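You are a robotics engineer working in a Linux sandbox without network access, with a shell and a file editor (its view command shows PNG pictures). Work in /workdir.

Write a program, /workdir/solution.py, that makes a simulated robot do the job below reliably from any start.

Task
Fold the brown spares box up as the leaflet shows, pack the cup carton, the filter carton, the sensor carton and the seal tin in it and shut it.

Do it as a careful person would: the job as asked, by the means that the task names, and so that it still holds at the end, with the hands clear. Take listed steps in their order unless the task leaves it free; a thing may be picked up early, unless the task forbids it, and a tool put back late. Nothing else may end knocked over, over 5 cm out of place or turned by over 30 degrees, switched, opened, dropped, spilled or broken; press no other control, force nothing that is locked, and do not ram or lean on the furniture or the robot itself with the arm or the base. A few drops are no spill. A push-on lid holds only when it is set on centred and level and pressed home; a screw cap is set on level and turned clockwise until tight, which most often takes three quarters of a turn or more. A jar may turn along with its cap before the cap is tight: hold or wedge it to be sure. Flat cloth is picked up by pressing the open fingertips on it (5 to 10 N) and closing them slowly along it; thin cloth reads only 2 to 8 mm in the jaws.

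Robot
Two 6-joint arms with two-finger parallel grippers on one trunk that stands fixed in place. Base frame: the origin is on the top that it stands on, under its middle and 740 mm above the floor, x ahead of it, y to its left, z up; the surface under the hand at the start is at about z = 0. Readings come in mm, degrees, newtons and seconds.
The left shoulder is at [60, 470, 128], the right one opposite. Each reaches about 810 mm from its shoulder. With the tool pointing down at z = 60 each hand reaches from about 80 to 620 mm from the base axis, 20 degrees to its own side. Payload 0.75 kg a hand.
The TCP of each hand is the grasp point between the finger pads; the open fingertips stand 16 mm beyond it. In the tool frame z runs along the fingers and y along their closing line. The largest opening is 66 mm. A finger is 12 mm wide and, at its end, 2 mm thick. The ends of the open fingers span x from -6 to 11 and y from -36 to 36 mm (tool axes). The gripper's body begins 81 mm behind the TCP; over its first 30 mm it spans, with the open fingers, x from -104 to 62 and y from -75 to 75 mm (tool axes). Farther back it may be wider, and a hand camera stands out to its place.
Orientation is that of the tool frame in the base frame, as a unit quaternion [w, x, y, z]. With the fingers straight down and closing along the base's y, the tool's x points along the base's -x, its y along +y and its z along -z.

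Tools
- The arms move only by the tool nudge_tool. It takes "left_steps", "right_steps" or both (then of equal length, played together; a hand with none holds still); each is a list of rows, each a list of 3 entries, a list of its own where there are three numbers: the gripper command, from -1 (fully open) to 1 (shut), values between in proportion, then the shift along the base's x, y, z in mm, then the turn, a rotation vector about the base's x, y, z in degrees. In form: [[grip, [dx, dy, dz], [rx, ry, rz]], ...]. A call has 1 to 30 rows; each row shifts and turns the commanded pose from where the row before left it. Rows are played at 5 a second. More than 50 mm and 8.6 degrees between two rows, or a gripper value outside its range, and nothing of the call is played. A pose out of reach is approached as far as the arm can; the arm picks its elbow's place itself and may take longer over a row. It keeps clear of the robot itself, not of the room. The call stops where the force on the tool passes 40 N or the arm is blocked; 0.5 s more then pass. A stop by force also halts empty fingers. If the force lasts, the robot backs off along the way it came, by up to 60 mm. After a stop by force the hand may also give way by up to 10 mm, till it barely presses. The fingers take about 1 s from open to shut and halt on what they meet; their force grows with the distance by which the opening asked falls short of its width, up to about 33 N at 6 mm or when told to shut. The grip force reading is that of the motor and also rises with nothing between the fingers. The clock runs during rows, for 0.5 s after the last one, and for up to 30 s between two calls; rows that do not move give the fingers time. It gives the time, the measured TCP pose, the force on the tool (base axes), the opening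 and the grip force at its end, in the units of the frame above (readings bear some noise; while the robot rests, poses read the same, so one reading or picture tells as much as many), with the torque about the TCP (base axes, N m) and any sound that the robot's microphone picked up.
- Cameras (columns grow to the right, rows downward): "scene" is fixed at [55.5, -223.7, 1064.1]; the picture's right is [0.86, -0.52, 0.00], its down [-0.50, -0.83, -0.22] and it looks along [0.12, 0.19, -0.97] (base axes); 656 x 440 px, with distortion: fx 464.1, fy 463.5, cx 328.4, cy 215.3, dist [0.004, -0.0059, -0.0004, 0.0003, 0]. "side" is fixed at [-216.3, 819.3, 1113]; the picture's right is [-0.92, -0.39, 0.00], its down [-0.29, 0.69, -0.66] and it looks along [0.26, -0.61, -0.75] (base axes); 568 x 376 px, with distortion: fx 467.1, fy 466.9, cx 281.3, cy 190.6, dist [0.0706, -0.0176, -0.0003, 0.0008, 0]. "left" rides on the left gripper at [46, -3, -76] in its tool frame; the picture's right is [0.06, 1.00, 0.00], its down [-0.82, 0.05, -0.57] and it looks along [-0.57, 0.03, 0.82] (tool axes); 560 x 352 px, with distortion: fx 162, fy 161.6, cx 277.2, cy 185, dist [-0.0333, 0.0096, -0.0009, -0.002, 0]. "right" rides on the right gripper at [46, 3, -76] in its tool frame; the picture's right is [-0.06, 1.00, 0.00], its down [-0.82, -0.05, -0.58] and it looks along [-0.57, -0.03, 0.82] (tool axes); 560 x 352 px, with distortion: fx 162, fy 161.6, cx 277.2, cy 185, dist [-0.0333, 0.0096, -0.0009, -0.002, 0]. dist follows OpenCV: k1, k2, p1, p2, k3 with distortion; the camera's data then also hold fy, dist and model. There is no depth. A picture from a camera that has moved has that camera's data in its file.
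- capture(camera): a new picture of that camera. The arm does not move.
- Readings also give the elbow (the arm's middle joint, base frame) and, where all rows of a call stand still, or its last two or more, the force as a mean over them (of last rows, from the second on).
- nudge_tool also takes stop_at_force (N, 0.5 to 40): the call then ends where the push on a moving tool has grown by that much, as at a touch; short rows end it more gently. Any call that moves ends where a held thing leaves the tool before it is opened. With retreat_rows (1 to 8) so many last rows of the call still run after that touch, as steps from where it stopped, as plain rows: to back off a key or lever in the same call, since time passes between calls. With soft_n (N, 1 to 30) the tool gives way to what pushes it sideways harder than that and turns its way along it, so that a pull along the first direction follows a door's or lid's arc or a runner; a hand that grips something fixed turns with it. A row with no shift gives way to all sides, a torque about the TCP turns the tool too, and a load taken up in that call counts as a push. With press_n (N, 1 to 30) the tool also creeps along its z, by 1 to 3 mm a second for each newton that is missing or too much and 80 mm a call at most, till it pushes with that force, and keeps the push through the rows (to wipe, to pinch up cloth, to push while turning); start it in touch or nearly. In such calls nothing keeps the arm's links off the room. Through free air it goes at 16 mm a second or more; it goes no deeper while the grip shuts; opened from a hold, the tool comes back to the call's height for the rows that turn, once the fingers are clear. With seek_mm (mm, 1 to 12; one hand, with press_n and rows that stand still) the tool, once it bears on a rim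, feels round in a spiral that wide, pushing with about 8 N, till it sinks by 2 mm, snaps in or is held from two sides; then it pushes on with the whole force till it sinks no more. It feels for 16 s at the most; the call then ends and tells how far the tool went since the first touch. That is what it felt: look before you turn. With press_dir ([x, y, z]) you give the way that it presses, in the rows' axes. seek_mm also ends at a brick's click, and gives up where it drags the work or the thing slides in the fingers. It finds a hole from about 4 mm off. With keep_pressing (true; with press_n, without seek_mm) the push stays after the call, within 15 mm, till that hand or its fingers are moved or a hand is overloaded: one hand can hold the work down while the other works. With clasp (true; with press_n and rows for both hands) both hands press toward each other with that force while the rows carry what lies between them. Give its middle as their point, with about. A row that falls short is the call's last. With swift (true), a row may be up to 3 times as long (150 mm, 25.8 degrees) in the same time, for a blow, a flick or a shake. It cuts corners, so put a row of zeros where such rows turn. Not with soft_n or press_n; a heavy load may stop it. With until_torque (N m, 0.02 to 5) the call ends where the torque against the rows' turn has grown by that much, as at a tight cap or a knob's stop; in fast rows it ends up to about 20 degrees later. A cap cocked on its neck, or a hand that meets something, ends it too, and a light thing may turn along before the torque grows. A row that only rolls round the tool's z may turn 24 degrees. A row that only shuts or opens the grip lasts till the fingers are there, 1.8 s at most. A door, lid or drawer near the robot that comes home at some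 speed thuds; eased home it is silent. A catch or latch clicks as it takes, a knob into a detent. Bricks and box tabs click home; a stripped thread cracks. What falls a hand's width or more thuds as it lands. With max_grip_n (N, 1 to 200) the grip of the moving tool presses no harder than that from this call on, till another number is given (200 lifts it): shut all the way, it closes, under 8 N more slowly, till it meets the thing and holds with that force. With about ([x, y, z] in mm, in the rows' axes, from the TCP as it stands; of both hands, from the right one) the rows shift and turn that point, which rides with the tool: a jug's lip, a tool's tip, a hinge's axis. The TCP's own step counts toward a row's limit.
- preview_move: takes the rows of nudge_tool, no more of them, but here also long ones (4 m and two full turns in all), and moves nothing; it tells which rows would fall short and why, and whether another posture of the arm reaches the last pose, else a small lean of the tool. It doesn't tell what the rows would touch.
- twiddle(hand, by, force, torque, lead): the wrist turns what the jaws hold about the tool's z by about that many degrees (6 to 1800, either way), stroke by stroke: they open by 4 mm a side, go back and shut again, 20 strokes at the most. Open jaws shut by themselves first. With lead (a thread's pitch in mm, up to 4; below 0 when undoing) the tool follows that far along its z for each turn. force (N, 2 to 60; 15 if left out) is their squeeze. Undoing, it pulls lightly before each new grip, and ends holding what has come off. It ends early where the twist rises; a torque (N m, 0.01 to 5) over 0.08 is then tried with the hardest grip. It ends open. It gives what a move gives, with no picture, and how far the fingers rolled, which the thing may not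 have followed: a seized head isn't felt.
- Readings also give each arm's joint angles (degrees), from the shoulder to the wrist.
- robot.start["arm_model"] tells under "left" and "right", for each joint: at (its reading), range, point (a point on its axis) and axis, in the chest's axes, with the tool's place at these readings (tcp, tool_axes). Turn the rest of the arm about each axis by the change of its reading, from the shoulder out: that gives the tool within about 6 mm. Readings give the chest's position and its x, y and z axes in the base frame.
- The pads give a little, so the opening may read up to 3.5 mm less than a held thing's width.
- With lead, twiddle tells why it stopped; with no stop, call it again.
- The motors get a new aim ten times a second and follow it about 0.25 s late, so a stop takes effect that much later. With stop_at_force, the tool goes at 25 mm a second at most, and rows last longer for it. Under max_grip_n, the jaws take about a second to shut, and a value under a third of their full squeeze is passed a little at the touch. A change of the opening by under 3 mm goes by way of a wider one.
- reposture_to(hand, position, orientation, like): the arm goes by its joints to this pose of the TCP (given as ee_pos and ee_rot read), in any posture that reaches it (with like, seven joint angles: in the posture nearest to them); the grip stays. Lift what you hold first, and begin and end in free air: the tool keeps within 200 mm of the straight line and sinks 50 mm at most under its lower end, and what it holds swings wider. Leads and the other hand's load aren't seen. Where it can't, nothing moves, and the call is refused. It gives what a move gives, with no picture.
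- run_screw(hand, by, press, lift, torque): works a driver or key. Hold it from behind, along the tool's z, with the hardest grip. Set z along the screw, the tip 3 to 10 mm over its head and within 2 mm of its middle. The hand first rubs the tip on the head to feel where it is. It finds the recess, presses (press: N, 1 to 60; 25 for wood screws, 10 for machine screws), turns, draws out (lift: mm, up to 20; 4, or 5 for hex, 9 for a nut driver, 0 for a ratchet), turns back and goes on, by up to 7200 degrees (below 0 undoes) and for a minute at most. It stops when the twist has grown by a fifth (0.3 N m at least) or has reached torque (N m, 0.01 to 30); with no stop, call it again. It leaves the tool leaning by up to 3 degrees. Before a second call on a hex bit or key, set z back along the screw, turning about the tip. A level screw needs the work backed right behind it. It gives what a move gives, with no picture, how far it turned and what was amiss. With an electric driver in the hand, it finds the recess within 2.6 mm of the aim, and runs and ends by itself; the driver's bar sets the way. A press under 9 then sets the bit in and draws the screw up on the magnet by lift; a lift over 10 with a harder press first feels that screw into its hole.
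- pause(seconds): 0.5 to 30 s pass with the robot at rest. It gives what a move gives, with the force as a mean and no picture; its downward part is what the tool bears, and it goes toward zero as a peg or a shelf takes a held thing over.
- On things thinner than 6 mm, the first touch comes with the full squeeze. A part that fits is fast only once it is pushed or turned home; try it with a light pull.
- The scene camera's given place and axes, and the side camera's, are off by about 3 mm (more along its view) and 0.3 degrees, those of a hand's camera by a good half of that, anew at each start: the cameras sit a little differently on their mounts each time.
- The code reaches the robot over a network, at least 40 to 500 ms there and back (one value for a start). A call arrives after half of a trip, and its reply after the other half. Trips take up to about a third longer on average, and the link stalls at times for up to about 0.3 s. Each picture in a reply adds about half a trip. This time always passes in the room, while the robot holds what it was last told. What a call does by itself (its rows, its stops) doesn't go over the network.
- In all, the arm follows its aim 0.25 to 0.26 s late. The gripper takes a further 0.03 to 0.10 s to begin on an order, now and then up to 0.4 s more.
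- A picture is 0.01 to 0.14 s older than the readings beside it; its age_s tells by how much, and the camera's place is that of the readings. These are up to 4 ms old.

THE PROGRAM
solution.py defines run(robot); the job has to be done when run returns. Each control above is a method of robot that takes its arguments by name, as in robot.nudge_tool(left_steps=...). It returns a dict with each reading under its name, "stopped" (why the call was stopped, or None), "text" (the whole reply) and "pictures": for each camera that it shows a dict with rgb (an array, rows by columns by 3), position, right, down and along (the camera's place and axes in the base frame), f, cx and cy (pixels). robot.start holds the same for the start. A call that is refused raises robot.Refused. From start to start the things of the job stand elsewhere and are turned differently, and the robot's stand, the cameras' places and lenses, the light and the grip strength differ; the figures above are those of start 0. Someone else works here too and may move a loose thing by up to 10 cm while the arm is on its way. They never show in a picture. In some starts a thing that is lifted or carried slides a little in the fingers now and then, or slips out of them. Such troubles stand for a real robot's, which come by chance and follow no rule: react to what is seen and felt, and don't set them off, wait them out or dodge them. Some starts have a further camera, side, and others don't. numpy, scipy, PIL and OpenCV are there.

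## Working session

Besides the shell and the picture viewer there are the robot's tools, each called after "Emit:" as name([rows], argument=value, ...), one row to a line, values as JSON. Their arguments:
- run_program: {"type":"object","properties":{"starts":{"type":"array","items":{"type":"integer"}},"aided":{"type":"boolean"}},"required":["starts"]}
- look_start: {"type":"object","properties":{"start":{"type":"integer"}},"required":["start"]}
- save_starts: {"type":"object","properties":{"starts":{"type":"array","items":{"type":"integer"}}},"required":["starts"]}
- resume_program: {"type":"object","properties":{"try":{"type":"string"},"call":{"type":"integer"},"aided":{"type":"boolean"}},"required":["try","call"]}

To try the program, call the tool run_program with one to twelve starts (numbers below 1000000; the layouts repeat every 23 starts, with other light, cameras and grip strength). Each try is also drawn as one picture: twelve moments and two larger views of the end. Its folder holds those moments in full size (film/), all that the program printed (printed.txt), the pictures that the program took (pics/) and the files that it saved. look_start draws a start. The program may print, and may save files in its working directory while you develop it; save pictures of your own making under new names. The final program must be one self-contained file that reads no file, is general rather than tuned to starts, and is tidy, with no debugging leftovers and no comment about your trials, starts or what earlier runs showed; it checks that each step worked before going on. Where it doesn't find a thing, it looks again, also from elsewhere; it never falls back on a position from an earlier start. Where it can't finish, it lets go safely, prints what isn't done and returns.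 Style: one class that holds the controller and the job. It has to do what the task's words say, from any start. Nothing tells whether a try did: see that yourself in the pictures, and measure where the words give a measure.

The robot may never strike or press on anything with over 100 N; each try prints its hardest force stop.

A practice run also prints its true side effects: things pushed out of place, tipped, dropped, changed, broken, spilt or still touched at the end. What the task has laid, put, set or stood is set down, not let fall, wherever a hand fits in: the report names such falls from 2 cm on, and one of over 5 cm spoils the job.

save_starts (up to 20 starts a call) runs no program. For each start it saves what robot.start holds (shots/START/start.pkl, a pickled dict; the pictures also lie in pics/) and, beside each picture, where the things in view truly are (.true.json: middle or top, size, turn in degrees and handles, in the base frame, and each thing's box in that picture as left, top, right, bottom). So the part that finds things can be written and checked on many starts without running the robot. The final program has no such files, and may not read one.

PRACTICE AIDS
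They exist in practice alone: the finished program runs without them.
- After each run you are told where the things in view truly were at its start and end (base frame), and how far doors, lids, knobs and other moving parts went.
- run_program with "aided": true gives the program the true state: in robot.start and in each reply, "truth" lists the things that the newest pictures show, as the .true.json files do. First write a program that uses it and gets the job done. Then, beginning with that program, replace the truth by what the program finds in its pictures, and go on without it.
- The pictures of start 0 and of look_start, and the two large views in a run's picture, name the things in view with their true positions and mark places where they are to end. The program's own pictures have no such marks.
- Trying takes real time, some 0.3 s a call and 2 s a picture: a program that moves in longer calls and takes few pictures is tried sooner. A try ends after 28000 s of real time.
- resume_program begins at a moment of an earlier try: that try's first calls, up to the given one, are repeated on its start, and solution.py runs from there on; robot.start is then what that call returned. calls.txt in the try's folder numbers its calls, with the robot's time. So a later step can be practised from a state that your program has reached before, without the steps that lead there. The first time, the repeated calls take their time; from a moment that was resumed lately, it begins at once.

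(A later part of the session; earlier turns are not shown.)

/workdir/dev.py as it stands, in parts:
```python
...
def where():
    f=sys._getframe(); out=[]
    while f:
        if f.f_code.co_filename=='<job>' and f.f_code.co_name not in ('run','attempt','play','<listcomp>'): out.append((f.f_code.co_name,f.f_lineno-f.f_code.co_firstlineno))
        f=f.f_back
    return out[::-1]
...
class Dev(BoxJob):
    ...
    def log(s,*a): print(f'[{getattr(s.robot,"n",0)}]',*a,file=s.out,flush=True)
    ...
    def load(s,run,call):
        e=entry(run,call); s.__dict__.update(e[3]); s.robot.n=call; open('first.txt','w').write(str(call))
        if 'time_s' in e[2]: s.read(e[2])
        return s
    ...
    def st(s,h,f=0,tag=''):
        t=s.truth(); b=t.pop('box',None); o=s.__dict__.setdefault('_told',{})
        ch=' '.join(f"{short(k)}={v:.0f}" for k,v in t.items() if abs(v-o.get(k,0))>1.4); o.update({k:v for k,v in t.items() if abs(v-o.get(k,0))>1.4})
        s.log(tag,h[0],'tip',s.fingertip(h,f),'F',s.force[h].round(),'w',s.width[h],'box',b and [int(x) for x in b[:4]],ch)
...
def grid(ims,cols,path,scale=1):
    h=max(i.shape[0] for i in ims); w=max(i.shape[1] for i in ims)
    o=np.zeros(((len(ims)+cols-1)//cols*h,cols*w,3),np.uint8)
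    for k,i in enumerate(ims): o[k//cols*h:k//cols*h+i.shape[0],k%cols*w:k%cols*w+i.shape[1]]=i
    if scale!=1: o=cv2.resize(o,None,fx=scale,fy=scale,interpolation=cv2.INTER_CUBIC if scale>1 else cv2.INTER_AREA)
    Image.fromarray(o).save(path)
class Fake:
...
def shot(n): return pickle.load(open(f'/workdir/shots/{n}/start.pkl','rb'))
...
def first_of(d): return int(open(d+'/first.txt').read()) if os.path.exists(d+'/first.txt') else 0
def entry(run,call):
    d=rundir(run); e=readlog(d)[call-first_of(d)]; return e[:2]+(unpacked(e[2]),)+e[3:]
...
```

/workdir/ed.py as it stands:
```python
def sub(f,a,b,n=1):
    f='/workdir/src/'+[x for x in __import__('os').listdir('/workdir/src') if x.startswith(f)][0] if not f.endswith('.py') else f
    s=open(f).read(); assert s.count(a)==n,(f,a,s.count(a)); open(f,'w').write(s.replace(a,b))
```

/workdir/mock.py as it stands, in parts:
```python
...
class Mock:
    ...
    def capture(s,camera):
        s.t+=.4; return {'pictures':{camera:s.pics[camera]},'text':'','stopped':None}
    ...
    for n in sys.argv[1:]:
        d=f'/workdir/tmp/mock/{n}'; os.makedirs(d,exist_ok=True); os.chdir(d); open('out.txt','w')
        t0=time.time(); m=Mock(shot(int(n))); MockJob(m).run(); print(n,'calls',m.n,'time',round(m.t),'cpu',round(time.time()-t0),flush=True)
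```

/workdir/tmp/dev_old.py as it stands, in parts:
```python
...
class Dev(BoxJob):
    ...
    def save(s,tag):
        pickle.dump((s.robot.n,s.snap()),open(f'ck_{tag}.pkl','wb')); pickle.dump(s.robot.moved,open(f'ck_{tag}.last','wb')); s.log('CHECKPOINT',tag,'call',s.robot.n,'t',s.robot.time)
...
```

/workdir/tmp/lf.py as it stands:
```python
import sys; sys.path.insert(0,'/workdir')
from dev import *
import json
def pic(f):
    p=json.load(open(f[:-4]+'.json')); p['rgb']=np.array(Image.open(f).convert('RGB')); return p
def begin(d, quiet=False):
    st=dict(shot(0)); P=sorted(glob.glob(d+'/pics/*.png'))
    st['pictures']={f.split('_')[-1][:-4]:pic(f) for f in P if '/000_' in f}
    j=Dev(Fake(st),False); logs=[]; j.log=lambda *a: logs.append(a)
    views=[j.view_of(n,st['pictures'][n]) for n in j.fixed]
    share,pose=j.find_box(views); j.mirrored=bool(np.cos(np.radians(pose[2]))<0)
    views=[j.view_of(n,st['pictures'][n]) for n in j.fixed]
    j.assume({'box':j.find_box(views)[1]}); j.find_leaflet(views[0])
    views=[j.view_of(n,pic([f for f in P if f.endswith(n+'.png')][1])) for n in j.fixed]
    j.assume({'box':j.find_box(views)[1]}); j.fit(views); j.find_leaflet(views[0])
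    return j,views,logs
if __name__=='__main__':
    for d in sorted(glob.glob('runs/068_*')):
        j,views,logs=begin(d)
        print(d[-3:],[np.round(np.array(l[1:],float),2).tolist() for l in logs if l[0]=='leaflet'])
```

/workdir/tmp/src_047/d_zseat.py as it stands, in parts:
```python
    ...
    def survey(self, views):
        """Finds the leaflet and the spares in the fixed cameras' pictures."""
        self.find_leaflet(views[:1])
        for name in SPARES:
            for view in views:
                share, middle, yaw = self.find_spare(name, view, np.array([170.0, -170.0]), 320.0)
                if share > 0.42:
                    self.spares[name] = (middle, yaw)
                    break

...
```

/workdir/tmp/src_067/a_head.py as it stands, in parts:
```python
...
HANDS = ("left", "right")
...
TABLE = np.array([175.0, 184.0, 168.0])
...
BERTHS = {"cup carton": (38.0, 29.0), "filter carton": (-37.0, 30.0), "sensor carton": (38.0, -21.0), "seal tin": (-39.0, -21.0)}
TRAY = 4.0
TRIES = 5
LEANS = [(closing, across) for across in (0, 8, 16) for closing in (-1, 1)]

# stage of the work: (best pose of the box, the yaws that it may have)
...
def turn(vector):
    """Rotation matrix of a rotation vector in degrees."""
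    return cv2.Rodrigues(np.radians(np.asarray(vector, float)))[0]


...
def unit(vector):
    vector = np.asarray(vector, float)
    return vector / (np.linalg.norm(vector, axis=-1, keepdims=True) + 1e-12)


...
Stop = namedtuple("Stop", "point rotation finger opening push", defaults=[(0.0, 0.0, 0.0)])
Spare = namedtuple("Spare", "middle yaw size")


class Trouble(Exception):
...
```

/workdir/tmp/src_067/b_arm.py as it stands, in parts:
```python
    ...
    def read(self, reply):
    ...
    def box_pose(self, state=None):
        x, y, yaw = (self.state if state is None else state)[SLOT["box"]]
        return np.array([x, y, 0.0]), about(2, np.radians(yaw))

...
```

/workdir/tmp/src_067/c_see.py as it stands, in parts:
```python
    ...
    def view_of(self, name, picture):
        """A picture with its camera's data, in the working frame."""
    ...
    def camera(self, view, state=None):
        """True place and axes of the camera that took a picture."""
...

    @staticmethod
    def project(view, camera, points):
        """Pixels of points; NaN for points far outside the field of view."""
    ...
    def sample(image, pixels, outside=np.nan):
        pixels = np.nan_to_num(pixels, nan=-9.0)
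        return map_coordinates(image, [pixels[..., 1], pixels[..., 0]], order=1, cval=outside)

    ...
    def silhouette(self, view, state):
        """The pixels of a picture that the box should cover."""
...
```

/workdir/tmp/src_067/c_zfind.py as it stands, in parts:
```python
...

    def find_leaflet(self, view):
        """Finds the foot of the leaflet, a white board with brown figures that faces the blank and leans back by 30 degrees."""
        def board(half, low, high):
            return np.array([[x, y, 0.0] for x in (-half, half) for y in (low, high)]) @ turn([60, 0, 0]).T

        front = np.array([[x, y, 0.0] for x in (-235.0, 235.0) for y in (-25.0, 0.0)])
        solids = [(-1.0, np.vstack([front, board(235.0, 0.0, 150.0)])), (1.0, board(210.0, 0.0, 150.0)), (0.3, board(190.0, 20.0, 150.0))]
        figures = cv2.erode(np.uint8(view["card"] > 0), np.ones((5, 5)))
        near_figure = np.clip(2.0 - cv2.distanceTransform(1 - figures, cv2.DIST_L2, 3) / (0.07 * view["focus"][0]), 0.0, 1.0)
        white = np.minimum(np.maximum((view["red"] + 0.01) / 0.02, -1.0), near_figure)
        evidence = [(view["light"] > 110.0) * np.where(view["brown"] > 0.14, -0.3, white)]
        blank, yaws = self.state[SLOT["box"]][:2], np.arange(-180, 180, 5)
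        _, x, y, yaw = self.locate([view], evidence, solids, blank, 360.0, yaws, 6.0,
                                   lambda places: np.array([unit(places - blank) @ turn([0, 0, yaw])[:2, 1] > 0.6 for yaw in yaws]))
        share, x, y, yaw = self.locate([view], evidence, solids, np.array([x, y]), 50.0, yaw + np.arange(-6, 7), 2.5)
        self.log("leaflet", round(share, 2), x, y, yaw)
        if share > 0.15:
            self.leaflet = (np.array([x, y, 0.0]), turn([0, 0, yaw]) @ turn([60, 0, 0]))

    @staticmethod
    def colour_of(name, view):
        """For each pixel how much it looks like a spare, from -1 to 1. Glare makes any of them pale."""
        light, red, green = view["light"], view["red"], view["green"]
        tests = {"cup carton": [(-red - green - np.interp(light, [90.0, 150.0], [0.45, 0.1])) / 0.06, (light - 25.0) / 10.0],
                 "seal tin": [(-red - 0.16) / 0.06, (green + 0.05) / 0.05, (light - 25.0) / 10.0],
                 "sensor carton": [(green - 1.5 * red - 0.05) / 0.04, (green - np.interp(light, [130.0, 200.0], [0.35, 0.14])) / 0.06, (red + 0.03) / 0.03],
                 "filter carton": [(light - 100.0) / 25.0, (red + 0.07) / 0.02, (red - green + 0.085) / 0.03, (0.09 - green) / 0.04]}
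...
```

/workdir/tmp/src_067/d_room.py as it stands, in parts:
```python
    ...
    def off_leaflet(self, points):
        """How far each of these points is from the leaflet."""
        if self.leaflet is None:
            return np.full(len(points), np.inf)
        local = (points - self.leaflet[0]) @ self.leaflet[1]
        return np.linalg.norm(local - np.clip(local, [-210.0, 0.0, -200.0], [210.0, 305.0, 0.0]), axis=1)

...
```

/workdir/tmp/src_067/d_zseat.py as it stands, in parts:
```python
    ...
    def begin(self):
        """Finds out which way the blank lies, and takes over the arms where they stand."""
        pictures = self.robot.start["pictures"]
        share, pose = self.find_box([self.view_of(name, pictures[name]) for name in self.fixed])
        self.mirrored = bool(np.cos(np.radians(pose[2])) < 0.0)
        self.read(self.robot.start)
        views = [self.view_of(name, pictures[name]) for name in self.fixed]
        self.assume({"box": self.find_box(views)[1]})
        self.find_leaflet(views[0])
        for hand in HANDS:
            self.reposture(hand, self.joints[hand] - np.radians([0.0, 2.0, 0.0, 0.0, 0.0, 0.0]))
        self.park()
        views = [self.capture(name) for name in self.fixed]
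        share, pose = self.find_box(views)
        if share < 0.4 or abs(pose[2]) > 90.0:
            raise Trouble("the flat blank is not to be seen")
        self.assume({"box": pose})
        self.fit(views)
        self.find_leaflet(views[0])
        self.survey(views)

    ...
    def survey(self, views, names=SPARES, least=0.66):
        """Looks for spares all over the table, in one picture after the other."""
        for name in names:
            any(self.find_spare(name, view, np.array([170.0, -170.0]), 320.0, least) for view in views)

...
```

```bash
cd /workdir && cat > tmp/lf2.py <<'EOF'
import sys; sys.path.insert(0,'/workdir/tmp')
from lf import *
ims=[]
for n in sys.argv[1:]:
    j,views,logs=begin(glob.glob('runs/068_start'+n)[0]); view=views[0]
    figures = cv2.erode(np.uint8(view["card"] > 0), np.ones((5, 5)))
    near_figure = np.clip(2.0 - cv2.distanceTransform(1 - figures, cv2.DIST_L2, 3) / (0.07 * view["focus"][0]), 0.0, 1.0)
    white = np.minimum(np.maximum((view["red"] + 0.01) / 0.02, -1.0), near_figure)
    ev=(view["light"] > 110.0) * np.where(view["brown"] > 0.14, -0.3, white)
    ims+=[np.clip(view['rgb'],0,255).astype(np.uint8), np.repeat(np.uint8(127+127*np.clip(ev,-1,1))[...,None],3,2)]
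    print(n, TABLE/np.median(j.colours['scene'],0), len(j.colours['scene']))
    if n=='213':
        raw=pic('runs/068_start213/pics/006_scene.png')['rgb']
        for (r,c) in ((60,215),(85,280),(100,345),(150,450),(90,150),(200,400),(200,600)):
            print((r,c),raw[r,c],[round(float(view[k][r,c]),3) for k in ('light','red','green','brown')])
grid(ims,2,'tmp/v213.png',0.9)
EOF
python3 tmp/lf2.py 213 214
```

```text
213 [0.8 1.1 1.4] 2465
(60, 215) [255 245 218] [194.927, -0.03, 0.036, -0.019]
(85, 280) [255 252 226] [199.295, -0.052, 0.03, -0.043]
(100, 345) [255 249 223] [199.336, -0.049, 0.031, -0.039]
(150, 450) [240 234 202] [184.826, -0.044, 0.065, -0.024]
(90, 150) [215 209 174] [163.541, -0.043, 0.094, -0.015]
(200, 400) [247 239 209] [190.219, -0.04, 0.052, -0.024]
(200, 600) [254 232 201] [187.431, 0.015, 0.059, 0.033]
214 [0.8 0.9 1. ] 2893
```

View /workdir/tmp/v213.png

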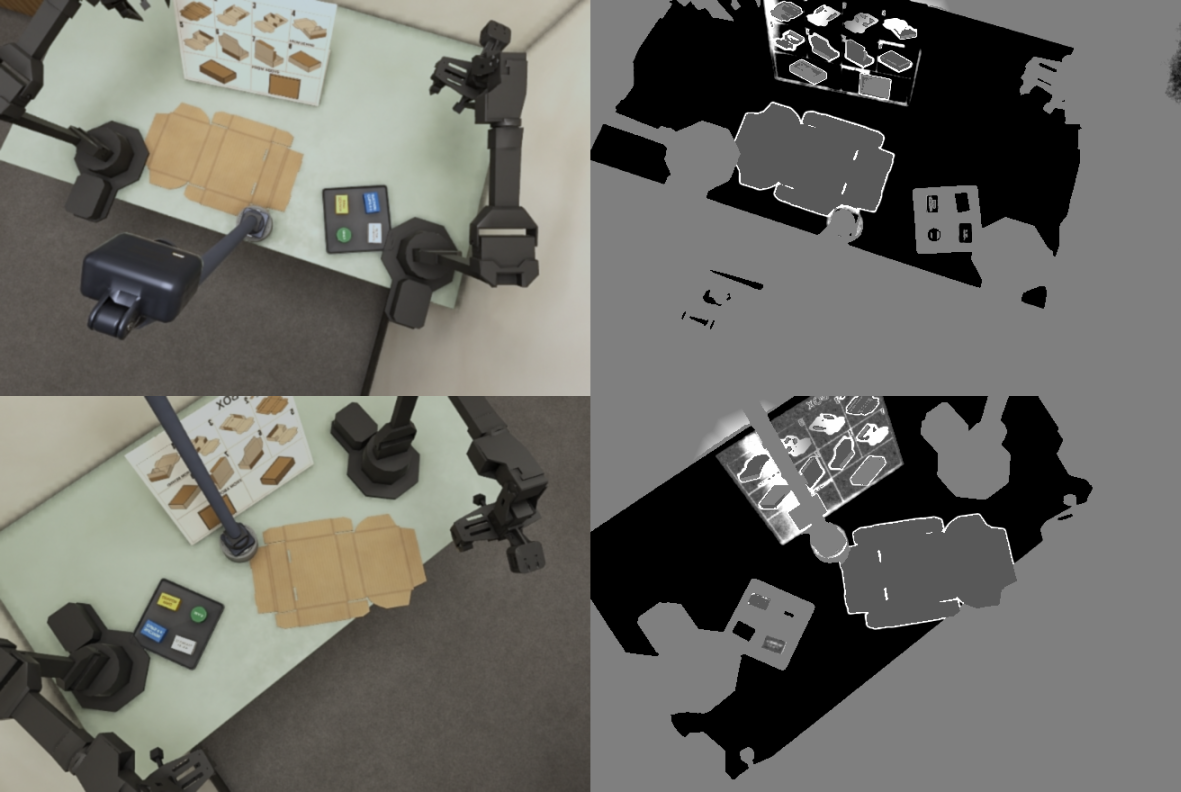

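```bash
cd /workdir && cat > tmp/lf3.py <<'EOF'
import sys; sys.path.insert(0,'/workdir/tmp')
from lf import *
import re
# truth per layout from the shots
T={}
for n in range(23):
    for f in glob.glob(f'shots/{n}/pics/*.true.json'):
        t=json.load(open(f)); t=t if isinstance(t,list) else t.get('things',t)
        for x in t:
            if x['name']=='leaflet': T[n]=x
print(sorted(T)); print(T[min(T)])
pickle.dump(T,open('tmp/lft.pkl','wb'))
data={}
for d in sorted(glob.glob('runs/0[4-6]*_start*')):
    n=int(d.split('start')[1])
    if n in data or os.path.exists(d+'/first.txt') and first_of(d): continue
    P=glob.glob(d+'/pics/*_scene.png')
    if len(P)>20 and os.path.exists(d+'/pics/006_scene.png'): data[n]=d
print(len(data)); pickle.dump(data,open('tmp/lfd.pkl','wb'))
EOF
python3 tmp/lf3.py
```

```text
[0, 1, 3, 4, 6, 9, 10, 11, 12, 13, 14, 16, 17, 18, 20, 21, 22]
{'name': 'leaflet', 'centre': [486.0, 77.0, 133.0], 'size': [420.0, 193.0, 265.0], 'yaw': -90.0, 'tilt': 0, 'foot_top_z': [0.0, 265.0], 'box': [153, 164, 464, 371]}
117
```

```bash
cd /workdir && cat > tmp/lf4.py <<'EOF'
import sys; sys.path.insert(0,'/workdir/tmp')
from lf import *
T=pickle.load(open('tmp/lft.pkl','rb')); data=pickle.load(open('tmp/lfd.pkl','rb'))
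out={}
for n,d in data.items():
    j,views,logs=begin(d)
    l=[l for l in logs if l[0]=='leaflet']
    out[n]=dict(mirrored=j.mirrored,state=j.state,cover=j.cover,colours=j.colours,old=[np.array(x[1:],float) for x in l],d=d)
    pickle.dump(out,open('tmp/lfo.pkl','wb'))
for lay in range(23):
    t=T.get(lay); foot=None
    if t: foot=np.array(t['centre'][:2])-76.8*turn([0,0,t['yaw']])[:2,1]
    print(lay, foot, t and t['yaw'], ' | '.join(f"{n}: {o['old'][1][0]:.2f} {o['old'][1][1]:.0f} {o['old'][1][2]:.0f} {o['old'][1][3]:.0f}" for n,o in out.items() if n%23==lay))
EOF
time python3 tmp/lf4.py
```

```text
0 [409.2  77. ] -90.0 0: 0.74 395 78 -89 | 115: 0.78 396 77 -90 | 138: 0.79 393 83 -90 | 161: 0.74 396 83 -89 | 184: 0.78 397 80 -90 | 207: 0.77 399 79 -90
1 [397.6  56.5] -73.0 116: 0.78 388 57 -73 | 139: 0.77 381 55 -73 | 162: 0.76 383 53 -73 | 185: 0.76 392 50 -73 | 208: 0.75 382 49 -73
2 None None 117: 0.65 -94 157 85 | 140: 0.65 -91 154 84 | 163: 0.73 -96 160 85 | 186: 0.65 -86 156 85 | 209: 0.64 -94 159 85
3 [410.9  95. ] -78.0 118: 0.73 400 90 -77 | 141: 0.76 398 96 -77 | 164: 0.77 402 93 -78 | 187: 0.75 401 95 -77 | 210: 0.74 395 98 -78
4 [391.2  34.3] -91.0 119: 0.69 379 35 -91 | 142: 0.76 378 37 -91 | 165: 0.74 378 36 -91 | 188: 0.77 377 36 -91 | 211: 0.75 376 38 -91
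5 None None 5: 0.73 -104 110 85 | 120: 0.72 -98 111 85 | 143: 0.72 -99 109 85 | 166: 0.73 -95 109 86 | 189: 0.31 353 173 -90 | 212: 0.71 -97 108 86
6 [396.6 147. ] -84.0 121: 0.75 386 145 -84 | 144: 0.77 382 143 -84 | 167: 0.75 384 147 -84 | 190: 0.75 378 144 -84 | 213: 0.27 -46 -140 89
7 None None 7: 0.64 -79 107 87 | 122: 0.66 -75 106 88 | 145: 0.71 -76 108 88 | 168: 0.72 -79 108 88 | 191: 0.75 -75 105 88 | 214: 0.40 -79 106 88
8 None None 123: 0.70 400 89 -91 | 146: 0.68 398 86 -91 | 169: 0.71 400 90 -91 | 192: 0.71 397 91 -91 | 215: 0.70 398 86 -91
9 [396.2 104.8] -74.0 101: 0.72 383 101 -75 | 124: 0.77 380 99 -74 | 147: 0.78 383 100 -74 | 170: 0.77 382 104 -74 | 193: 0.77 386 99 -74 | 216: 0.74 386 98 -73
10 [415.5 100.3] -85.0 102: 0.64 401 104 -84 | 125: 0.70 406 96 -84 | 148: 0.68 405 98 -85 | 171: 0.78 403 97 -85 | 194: 0.78 406 96 -85 | 217: 0.63 406 97 -85
11 [392.5 107.3] -85.0 103: 0.75 382 107 -85 | 126: 0.74 383 106 -85 | 149: 0.74 382 104 -85 | 172: 0.74 385 106 -85 | 195: 0.69 386 103 -85 | 218: 0.69 382 105 -85
12 [400.9 157.7] -98.0 104: 0.70 392 161 -98 | 127: 0.71 387 158 -97 | 150: 0.71 389 157 -97 | 173: 0.74 390 157 -98 | 196: 0.71 385 160 -98 | 219: 0.73 395 157 -98
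13 [408.8 142.9] -105.0 105: 0.65 393 145 -105 | 128: 0.70 394 149 -105 | 151: 0.74 391 141 -104 | 174: 0.76 394 148 -105 | 197: 0.74 397 152 -105 | 220: 0.70 395 148 -105
14 [416.8 134.1] -75.0 106: 0.74 406 129 -75 | 129: 0.73 403 129 -75 | 152: 0.74 409 125 -75 | 175: 0.69 404 129 -75 | 198: 0.74 405 134 -75
15 None None 107: 0.69 -103 130 90 | 130: 0.72 -95 136 89 | 153: 0.61 -98 132 90 | 176: 0.66 -96 126 89 | 199: 0.74 -103 129 89
16 [415.2  79. ] -90.0 108: 0.80 394 81 -90 | 131: 0.77 404 80 -90 | 177: 0.79 406 79 -90 | 200: 0.73 398 75 -89
17 [387.9 170.3] -82.0 109: 0.69 376 169 -82 | 132: 0.73 379 167 -82 | 178: 0.72 374 167 -82 | 201: 0.75 375 164 -82
18 [400.1 125. ] -99.0 110: 0.74 393 129 -100 | 133: 0.76 386 129 -99 | 179: 0.76 388 128 -99 | 202: 0.72 387 129 -99
19 None None 111: 0.71 -77 162 91 | 134: 0.70 -78 164 91 | 180: 0.72 -87 165 91 | 203: 0.67 -80 150 90
20 [418.1 161. ] -99.0 20: 0.70 407 161 -99 | 112: 0.74 408 162 -99 | 135: 0.63 403 159 -99 | 181: 0.81 398 161 -99 | 204: 0.68 409 162 -99
21 [413.2 132.7] -77.0 113: 0.74 405 131 -77 | 136: 0.70 401 126 -76 | 182: 0.75 394 130 -77 | 205: 0.69 400 127 -76
22 [413.5 117.3] -85.0 114: 0.68 402 118 -85 | 137: 0.74 399 118 -85 | 183: 0.76 398 120 -85 | 206: 0.66 401 120 -85
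real	5m30.105s
user	5m33.093s
sys	0m1.932s
```

```bash
cd /workdir && cat > tmp/lf5.py <<'EOF'
import sys; sys.path.insert(0,'/workdir/tmp')
from lf import *
out=pickle.load(open('tmp/lfo.pkl','rb'))
def load(n):
    o=out[n]; d=o['d']; st=dict(shot(0)); P=sorted(glob.glob(d+'/pics/*.png'))
    st['pictures']={f.split('_')[-1][:-4]:pic(f) for f in P if '/000_' in f}
    j=Dev(Fake(st),False); j.logs=[]; j.log=lambda *a: j.logs.append(a)
    j.mirrored=o['mirrored']; j.state=o['state']; j.cover=o['cover']; j.colours=o['colours']
    return j,[j.view_of(k,st['pictures'][k]) for k in j.fixed],[j.view_of(k,pic([f for f in P if f.endswith(k+'.png')][1])) for k in j.fixed]
ref={lay:np.median([o['old'][1][1:] for n,o in out.items() if n%23==lay and o['old'][1][0]>0.5],0) for lay in range(23)}
if __name__=='__main__':
    acc={False:[],True:[]}; rgbs={False:[],True:[]}
    u,v=np.meshgrid(np.arange(-240,240,1.),np.arange(320,-20,-1.))
    for n,o in out.items():
        if o['old'][1][0]<0.6 or (not o['mirrored'] and n%3): continue
        j,_,views=load(n); x,y,yaw=o['old'][1][1:]
        pts=np.stack([u,v,0*u],-1)@(turn([0,0,yaw])@turn([60,0,0])).T+[x,y,0]
        px=j.project(views[0],j.camera(views[0]),pts)
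        acc[j.mirrored].append(j.sample(views[0]['brown'],px,np.nan))
        rgbs[j.mirrored].append(np.stack([j.sample(views[0]['rgb'][...,k],px,np.nan) for k in range(3)],-1))
    ims=[]
    for m in (False,True):
        b=np.nan_to_num(np.nanmedian(acc[m],0)); c=np.nan_to_num(np.nanmedian(rgbs[m],0))
        np.save(f'tmp/lfb{int(m)}.npy',b)
        ims+=[np.clip(c,0,255).astype(np.uint8),np.repeat(np.uint8(np.clip(b/0.3,0,1)*255)[...,None],3,2)]
        k,lab,stats,cen=cv2.connectedComponentsWithStats(cv2.morphologyEx(np.uint8(b>0.1),cv2.MORPH_CLOSE,np.ones((5,5))))
        for s,c in zip(stats[1:],cen[1:]):
            if s[4]>200: print(m,round(c[0]-240),round(320-c[1]),s[2:])
    grid(ims,2,'tmp/v213.png',1.2)
EOF
python3 tmp/lf5.py 2>&1 | grep -v Warn | grep -v "^  "
```

```text
False 155 231 [  89   53 2885]
False -53 225 [  85   56 2777]
False 49 226 [  86   54 2644]
False -153 218 [  89   55 3195]
False 45 137 [  82   76 4178]
False -54 135 [  85   73 3881]
False -151 136 [  88   62 3217]
False 152 138 [  91   59 3583]
False -101 50 [ 114   76 5744]
False 101 45 [  95   73 6788]
True -155 232 [  88   51 2708]
True 53 226 [  85   55 2694]
True -48 226 [  84   53 2498]
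True 153 218 [  89   55 3137]
True -45 138 [  81   74 4014]
True 55 136 [  85   73 3822]
True -152 139 [  89   57 3315]
True 150 137 [  88   61 3138]
True 101 50 [ 114   75 5584]
True -100 46 [  92   72 6420]
```

View /workdir/tmp/v213.png

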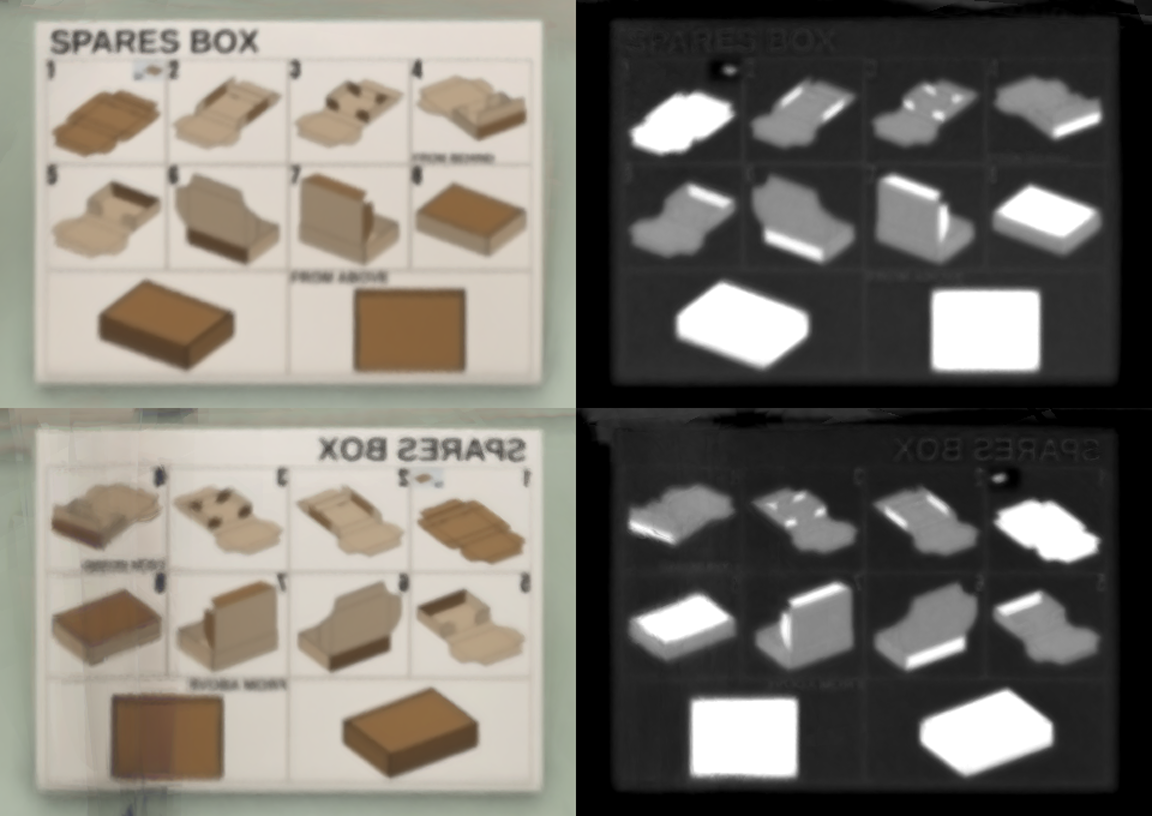

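```bash
cd /workdir && grep -n "def sample" -A8 src/c_see.py; grep -n "def project" -A14 src/c_see.py; grep -n "def silhouette" -A14 src/c_see.py; grep -n "allowed" src/*.py; cat > tmp/e.py <<'EOF'
from ed import sub
s=open('src/c_zfind.py').read()
old=s[s.index('    def find_leaflet'):s.index('    @staticmethod\n    def colour_of')]
new='''    def find_leaflet(self, view):
        """Looks for the leaflet, a board that faces the blank and leans back by 30 degrees, by its rows of brown figures.
        Notes it and gives True if the match is good."""
        def match(places, yaw, grain):
            u, v = (grid.ravel() for grid in np.meshgrid(np.arange(-200.0, 201.0, grain), np.arange(0.0, 261.0, grain)))
            figure = np.any([(np.abs(np.abs(u) - x) < width / 2) & (np.abs(v - y) < height / 2) for x, y, width, height in FIGURES], 0)
            weights, pose = figure - figure.mean(), turn([0, 0, yaw]) @ turn([60, 0, 0])
            points = places[:, None] + np.stack([u, v], 1) @ pose[:, :2].T
            shares = self.sample(evidence, self.project(view, camera, points), 0.0) @ weights / np.abs(weights).sum()
            return shares.max(), places[shares.argmax()], yaw, pose

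        def around(middle, reach, grain):
            return np.array(list(product(*[np.arange(-reach, reach + 1.0, grain)] * 2, [0.0]))) + middle

        evidence = np.clip((view["brown"] - 0.09) / 0.05, -1.0, 1.0) * (view["light"] > 40.0) * ~self.silhouette(view, self.state)
        camera, blank = self.camera(view), self.box_pose()[0]
        places = around(blank, 360.0, 15.0)
        facing = {yaw: places[unit(places - blank) @ turn([0, 0, yaw])[:, 1] > 0.6] for yaw in range(-180, 180, 8)}
        _, foot, yaw, _ = max((match(facing[yaw], yaw, 25.0) for yaw in facing), key=lambda entry: entry[0])
        share, foot, yaw, pose = max((match(around(foot, 18.0, 3.0), yaw + swing, 10.0) for swing in range(-7, 8)), key=lambda entry: entry[0])
        self.log("leaflet", round(share, 2), *foot[:2], yaw)
        if share > 0.3:
            self.leaflet = (foot, pose)
        return share > 0.3

'''
sub('c_z',old,new)
sub('a_','''TRAY = 4.0
''','''TRAY = 4.0
# The figures on either half of the leaflet: distance from its middle line and from its foot, width, height.
FIGURES = [(101.0, 48.0, 92.0, 68.0)] + [(x, y, 70.0, 50.0) for x in (51.0, 152.0) for y in (137.0, 225.0)]
''')
EOF
python3 -c "import sys; sys.path.insert(0,'.'); exec(open('tmp/e.py').read())"; grep -n "def box_pose" -A5 src/*.py
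cat > tmp/lf6.py <<'EOF'
import sys; sys.path.insert(0,'/workdir/tmp')
from lf5 import *
ns=[int(a) for a in sys.argv[2:]] or [n for n in out if n%2==int(sys.argv[1])]
for n in ns:
    j,first,views=load(n); t=time.process_time(); s=f'{n} '
    for v in [first[0]]+views:
        j.find_leaflet(v); l=np.array(j.logs[-1][1:],float); r=ref[n%23]
        d=turn([0,0,r[2]])[:2,:2].T@(l[1:3]-r[:2])
        s+=f"| {v['name']} {l[0]:.2f} {d[0]:.0f} {d[1]:.0f} {(l[3]-r[2]+180)%360-180:.0f} "
    print(s,f'| cpu {time.process_time()-t:.1f}',flush=True)
EOF
python3 tmp/lf6.py 0 213 189 214 215 217 200
```

```text
70:    def sample(image, pixels, outside=np.nan):
71-        pixels = np.nan_to_num(pixels, nan=-9.0)
72-        return map_coordinates(image, [pixels[..., 1], pixels[..., 0]], order=1, cval=outside)
73-
74-    def see_fingers(self, view):
75-        """Learns how a hand's camera sits on its mount from where its picture shows the fingertips."""
76-        hand, steps = view["name"], np.arange(-7.0, 7.1, 0.25)
77-        slot = SLOT[hand][-6:]
78-
59:    def project(view, camera, points):
60-        """Pixels of points; NaN for points far outside the field of view."""
61-        local = (points - camera[0]) @ camera[1]
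62-        depth = np.where(local[..., 2] > 5.0, local[..., 2], np.nan)
63-        x, y = local[..., 0] / depth, local[..., 1] / depth
64-        k, r2 = view["dist"], x * x + y * y
65-        scale = 1.0 + k[0] * np.minimum(r2, 5.0) + k[1] * np.minimum(r2, 5.0) ** 2
66-        return np.stack([x * scale + 2 * k[2] * x * y + k[3] * (r2 + 2 * x * x),
67-                         y * scale + k[2] * (r2 + 2 * y * y) + 2 * k[3] * x * y], -1) * view["focus"] + view["middle"]
68-
69-    @staticmethod
70-    def sample(image, pixels, outside=np.nan):
71-        pixels = np.nan_to_num(pixels, nan=-9.0)
72-        return map_coordinates(image, [pixels[..., 1], pixels[..., 0]], order=1, cval=outside)
73-
154:    def silhouette(self, view, state):
155-        """The pixels of a picture that the box should cover."""
156-        points, rotations = self.placed(self.frames(state))
157-        pixels = self.project(view, self.camera(view, state), points[:, None] + rotations[:, None, :, 2] * [[-CARD / 2], [CARD / 2]])
158-        mask = np.zeros(view["light"].shape, np.uint8)
159-        for index in range(len(PANELS)):
160-            mine = pixels[(self.edges[0] == index)[:, None] & np.isfinite(pixels[..., 0])]
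161-            if len(mine) > 2:
162-                cv2.fillConvexPoly(mask, cv2.convexHull(np.int32(4 * np.clip(mine, -4000, 4000))), 1, shift=2)
163-        return mask > 0
164-
165-    def seen_edges(self, view, state):
166-        """The model's edge points that a camera sees, with their pixels, outward directions and what lies behind."""
167-        camera, frames = self.camera(view, state), self.frames(state)
168-        panel, (points, rotations) = self.edges[0], self.placed(frames)
src/c_zfind.py:4:    def locate(self, views, evidence, solids, near, reach, yaws, grain, allowed=None):
src/c_zfind.py:27:        scores = np.where(allowed(places) if allowed else True, scores / np.sqrt(full * full.max()), -1.0)
src/c_zfind.py:89:        def allowed(places):
src/c_zfind.py:98:            _, x, y, yaw = self.locate([view], evidence, solids, near, reach, coarse, 3.0, allowed)
src/c_zfind.py:100:                share, x, y, yaw = self.locate([view], evidence, solids, np.array([x, y]), 14.0, yaw + fine, 1.0, allowed)
src/b_arm.py:179:    def box_pose(self, state=None):
src/b_arm.py-180-        x, y, yaw = (self.state if state is None else state)[SLOT["box"]]
src/b_arm.py-181-        return np.array([x, y, 0.0]), about(2, np.radians(yaw))
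src/b_arm.py-182-
src/b_arm.py-183-    def place(self, point, rotation, finger=0, opening=0.0):
src/b_arm.py-184-        """Pose of the TCP that brings a fingertip (+1, -1; 0 for the middle) to a point of the box frame."""
213 | scene 0.48 -3 4 1 | scene 0.72 -4 1 0 | side 0.63 3 3 0  | cpu 3.4
189 | scene 0.61 2 -3 -1 | scene 0.61 2 -3 -1 | side 0.39 -1 -0 0  | cpu 2.8
214 | scene 0.65 2 -1 0 | scene 0.65 2 -1 0 | side 0.63 -5 2 -1  | cpu 2.9
215 | scene 0.54 4 -1 1 | scene 0.72 1 -1 0 | side 0.74 1 -1 1  | cpu 2.9
217 | scene 0.60 -3 -3 1 | scene 0.74 -3 -3 1 | side 0.73 0 -0 0  | cpu 2.8
200 | scene 0.58 0 -4 1 | scene 0.71 0 -4 1 | side 0.48 3 -4 0  | cpu 2.7
```

```bash
cd /workdir && (python3 tmp/lf6.py 0 > tmp/lf0.txt & python3 tmp/lf6.py 1 > tmp/lf1.txt; wait); python3 - <<'EOF'
import numpy as np
rows=[[],[],[]]
for l in open('tmp/lf0.txt').readlines()+open('tmp/lf1.txt').readlines():
    p=l.split('|')
    for k,x in enumerate(p[1:-1]): rows[k].append([int(p[0])]+[float(v) for v in x.split()[1:]])
for name,r in zip(('first scene','parked scene','side'),rows):
    r=np.array(r); good=(np.abs(r[:,2])<15)&(np.abs(r[:,3])<15)&(np.abs(r[:,4])<4)
    print(name,len(r),'good',good.sum(),'share min/5%/med',np.percentile(r[good,1],[0,5,50]),'max err',np.abs(r[good,2:]).max(0),'bad',r[~good].tolist())
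EOF
```

```text
first scene 117 good 117 share min/5%/med [0.31  0.444 0.61 ] max err [10. 11.  3.] bad []
parked scene 117 good 116 share min/5%/med [0.5    0.5475 0.65  ] max err [ 8. 10.  2.] bad [[153.0, 0.26, 201.0, -6.0, -3.0]]
side 117 good 115 share min/5%/med [0.26  0.357 0.58 ] max err [11. 13.  2.] bad [[168.0, 0.38, -199.0, -1.0, -1.0], [188.0, 0.42, 8.0, 14.0, -5.0]]
```

```bash
cd /workdir && cat > tmp/e.py <<'EOF'
from ed import sub
sub('c_z','''        Notes it and gives True if the match is good."""''','''        Notes it if the match is the best so far."""''')
sub('c_z','''        _, foot, yaw, _ = max((match(facing[yaw], yaw, 25.0) for yaw in facing), key=lambda entry: entry[0])
        share, foot, yaw, pose = max((match(around(foot, 18.0, 3.0), yaw + swing, 10.0) for swing in range(-7, 8)), key=lambda entry: entry[0])
        self.log("leaflet", round(share, 2), *foot[:2], yaw)
        if share > 0.3:
            self.leaflet = (foot, pose)
        return share > 0.3
''','''        rough = sorted((match(facing[yaw], yaw, 25.0) for yaw in facing), key=lambda found: found.share)[-3:]
        best = max((match(around(found.foot, 18.0, 3.0), found.yaw + swing, 10.0) for found in rough for swing in range(-6, 7)),
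                   key=lambda found: found.share)
        self.log("leaflet", round(best.share, 2), *best.foot[:2], best.yaw)
        if best.share > (self.leaflet.share if self.leaflet else 0.25):
            self.leaflet = best
''')
sub('c_z','''return shares.max(), places[shares.argmax()], yaw, pose''','''return Leaflet(shares.max(), places[shares.argmax()], yaw, pose)''')
sub('c_z','''around(blank, 360.0, 15.0)''','''around(blank, 360.0, 12.0)''')
sub('c_z','''range(-180, 180, 8)}''','''range(-180, 180, 6)}''')
sub('a_','''Spare = namedtuple("Spare", "middle yaw size")
''','''Spare = namedtuple("Spare", "middle yaw size")
Leaflet = namedtuple("Leaflet", "share foot yaw pose")
''')
sub('d_r','''(points - self.leaflet[0]) @ self.leaflet[1]''','''(points - self.leaflet.foot) @ self.leaflet.pose''')
sub('d_z','''        self.find_leaflet(views[0])
        for hand in HANDS:''','''        for view in views:
            self.find_leaflet(view)
        for hand in HANDS:''')
sub('d_z','''        self.find_leaflet(views[0])
        self.survey(views)''','''        for view in views if self.leaflet else views + [self.capture(hand) for hand in HANDS]:
            self.find_leaflet(view)
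        self.survey(views)''')
EOF
python3 -c "import sys; sys.path.insert(0,'.'); exec(open('tmp/e.py').read())"; grep -n "leaflet" mock.py dev.py | head -5
cat > tmp/lf6.py <<'EOF'
import sys; sys.path.insert(0,'/workdir/tmp')
from lf5 import *
ns=[int(a) for a in sys.argv[2:]] or [n for n in out if n%2==int(sys.argv[1])]
for n in ns:
    j,first,views=load(n); t=time.process_time(); s=f'{n} '; r=ref[n%23]
    def err(l):
        d=turn([0,0,r[2]])[:2,:2].T@(l[1:3]-r[:2]); return f"{l[0]:.2f} {d[0]:.0f} {d[1]:.0f} {(l[3]-r[2]+180)%360-180:.0f} "
    for v in first+views:
        j.find_leaflet(v); s+=f"| {v['name']} "+err(np.array(j.logs[-1][1:],float))
    s+='| best '+err(np.array([j.leaflet.share,*j.leaflet.foot[:2],j.leaflet.yaw]))
    print(s,f'| cpu {time.process_time()-t:.1f}',flush=True)
EOF
python3 tmp/lf6.py 0 153 168 188 213
```

```text
153 | scene 0.31 2 -3 1 | side 0.68 -1 -0 0 | scene 0.31 2 -3 1 | side 0.62 -4 -0 0 | best 0.68 -1 -0 0  | cpu 9.4
168 | scene 0.58 2 -0 -1 | side 0.68 2 -3 0 | scene 0.58 2 -0 -1 | side 0.68 2 -3 0 | best 0.68 2 -3 0  | cpu 7.1
188 | scene 0.65 -1 -4 1 | side 0.47 8 -1 1 | scene 0.65 -1 -4 1 | side 0.42 8 14 -5 | best 0.65 -1 -4 1  | cpu 7.0
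213 | scene 0.48 -3 4 1 | side 0.63 -0 4 0 | scene 0.72 -4 1 0 | side 0.63 3 3 0 | best 0.72 -4 1 0  | cpu 6.4
```

Emit:
save_starts(starts=[300,301,302,303,304,305,306,307,308,309,310,311,312,313,314,315,316,317,318,319])

```text
shots/300: start.pkl, pics/000_scene.true.json, pics/000_right.true.json, pics/000_left.true.json, pics/000_side.true.json
shots/301: start.pkl, pics/000_scene.true.json, pics/000_right.true.json, pics/000_left.true.json, pics/000_side.true.json
shots/302: start.pkl, pics/000_scene.true.json, pics/000_right.true.json, pics/000_left.true.json, pics/000_side.true.json
shots/303: start.pkl, pics/000_scene.true.json, pics/000_right.true.json, pics/000_left.true.json, pics/000_side.true.json
shots/304: start.pkl, pics/000_scene.true.json, pics/000_right.true.json, pics/000_left.true.json, pics/000_side.true.json
shots/305: start.pkl, pics/000_scene.true.json, pics/000_right.true.json, pics/000_left.true.json, pics/000_side.true.json
shots/306: start.pkl, pics/000_scene.true.json, pics/000_right.true.json, pics/000_left.true.json, pics/000_side.true.json
shots/307: start.pkl, pics/000_scene.true.json, pics/000_right.true.json, pics/000_left.true.json, pics/000_side.true.json
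shots/308: start.pkl, pics/000_scene.true.json, pics/000_right.true.json, pics/000_left.true.json, pics/000_side.true.json
shots/309: start.pkl, pics/000_scene.true.json, pics/000_right.true.json, pics/000_left.true.json, pics/000_side.true.json
shots/310: start.pkl, pics/000_scene.true.json, pics/000_right.true.json, pics/000_left.true.json, pics/000_side.true.json
shots/311: start.pkl, pics/000_scene.true.json, pics/000_right.true.json, pics/000_left.true.json, pics/000_side.true.json
shots/312: start.pkl, pics/000_scene.true.json, pics/000_right.true.json, pics/000_left.true.json, pics/000_side.true.json
shots/313: start.pkl, pics/000_scene.true.json, pics/000_right.true.json, pics/000_left.true.json, pics/000_side.true.json
shots/314: start.pkl, pics/000_scene.true.json, pics/000_right.true.json, pics/000_left.true.json, pics/000_side.true.json
shots/315: start.pkl, pics/000_scene.true.json, pics/000_right.true.json, pics/000_left.true.json, pics/000_side.true.json
shots/316: start.pkl, pics/000_scene.true.json, pics/000_right.true.json, pics/000_left.true.json, pics/000_side.true.json
shots/317: start.pkl, pics/000_scene.true.json, pics/000_right.true.json, pics/000_left.true.json, pics/000_side.true.json
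shots/318: start.pkl, pics/000_scene.true.json, pics/000_right.true.json, pics/000_left.true.json, pics/000_side.true.json
shots/319: start.pkl, pics/000_scene.true.json, pics/000_right.true.json, pics/000_left.true.json, pics/000_side.true.json
```

```bash
cd /workdir && (python3 tmp/lf6.py 0 > tmp/lf0.txt & python3 tmp/lf6.py 1 > tmp/lf1.txt; wait); cat > tmp/lf7.py <<'EOF'
import numpy as np
rows=[[],[],[],[],[]]
for l in open('tmp/lf0.txt').readlines()+open('tmp/lf1.txt').readlines():
    p=l.split('|')
    for k,x in enumerate(p[1:-1]): rows[k].append([int(p[0])]+[float(v) for v in x.split()[1:]])
for name,r in zip(('first scene','first side','parked scene','side','best'),rows):
    r=np.array(r); good=(np.abs(r[:,2])<15)&(np.abs(r[:,3])<15)&(np.abs(r[:,4])<4)
    print(name,len(r),'good',good.sum(),'share min/5%/med',np.percentile(r[good,1],[0,5,50]),'max err',np.abs(r[good,2:]).max(0),'bad',r[~good].tolist())
EOF
python3 tmp/lf7.py
```

```text
first scene 117 good 117 share min/5%/med [0.31  0.444 0.61 ] max err [10. 11.  3.] bad []
first side 117 good 117 share min/5%/med [0.28  0.396 0.59 ] max err [11. 11.  3.] bad []
parked scene 117 good 117 share min/5%/med [0.31  0.538 0.65 ] max err [ 8. 10.  2.] bad []
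side 117 good 116 share min/5%/med [0.26   0.3575 0.58  ] max err [11. 13.  2.] bad [[188.0, 0.42, 8.0, 14.0, -5.0]]
best 117 good 117 share min/5%/med [0.53  0.568 0.67 ] max err [ 8. 10.  1.] bad []
```

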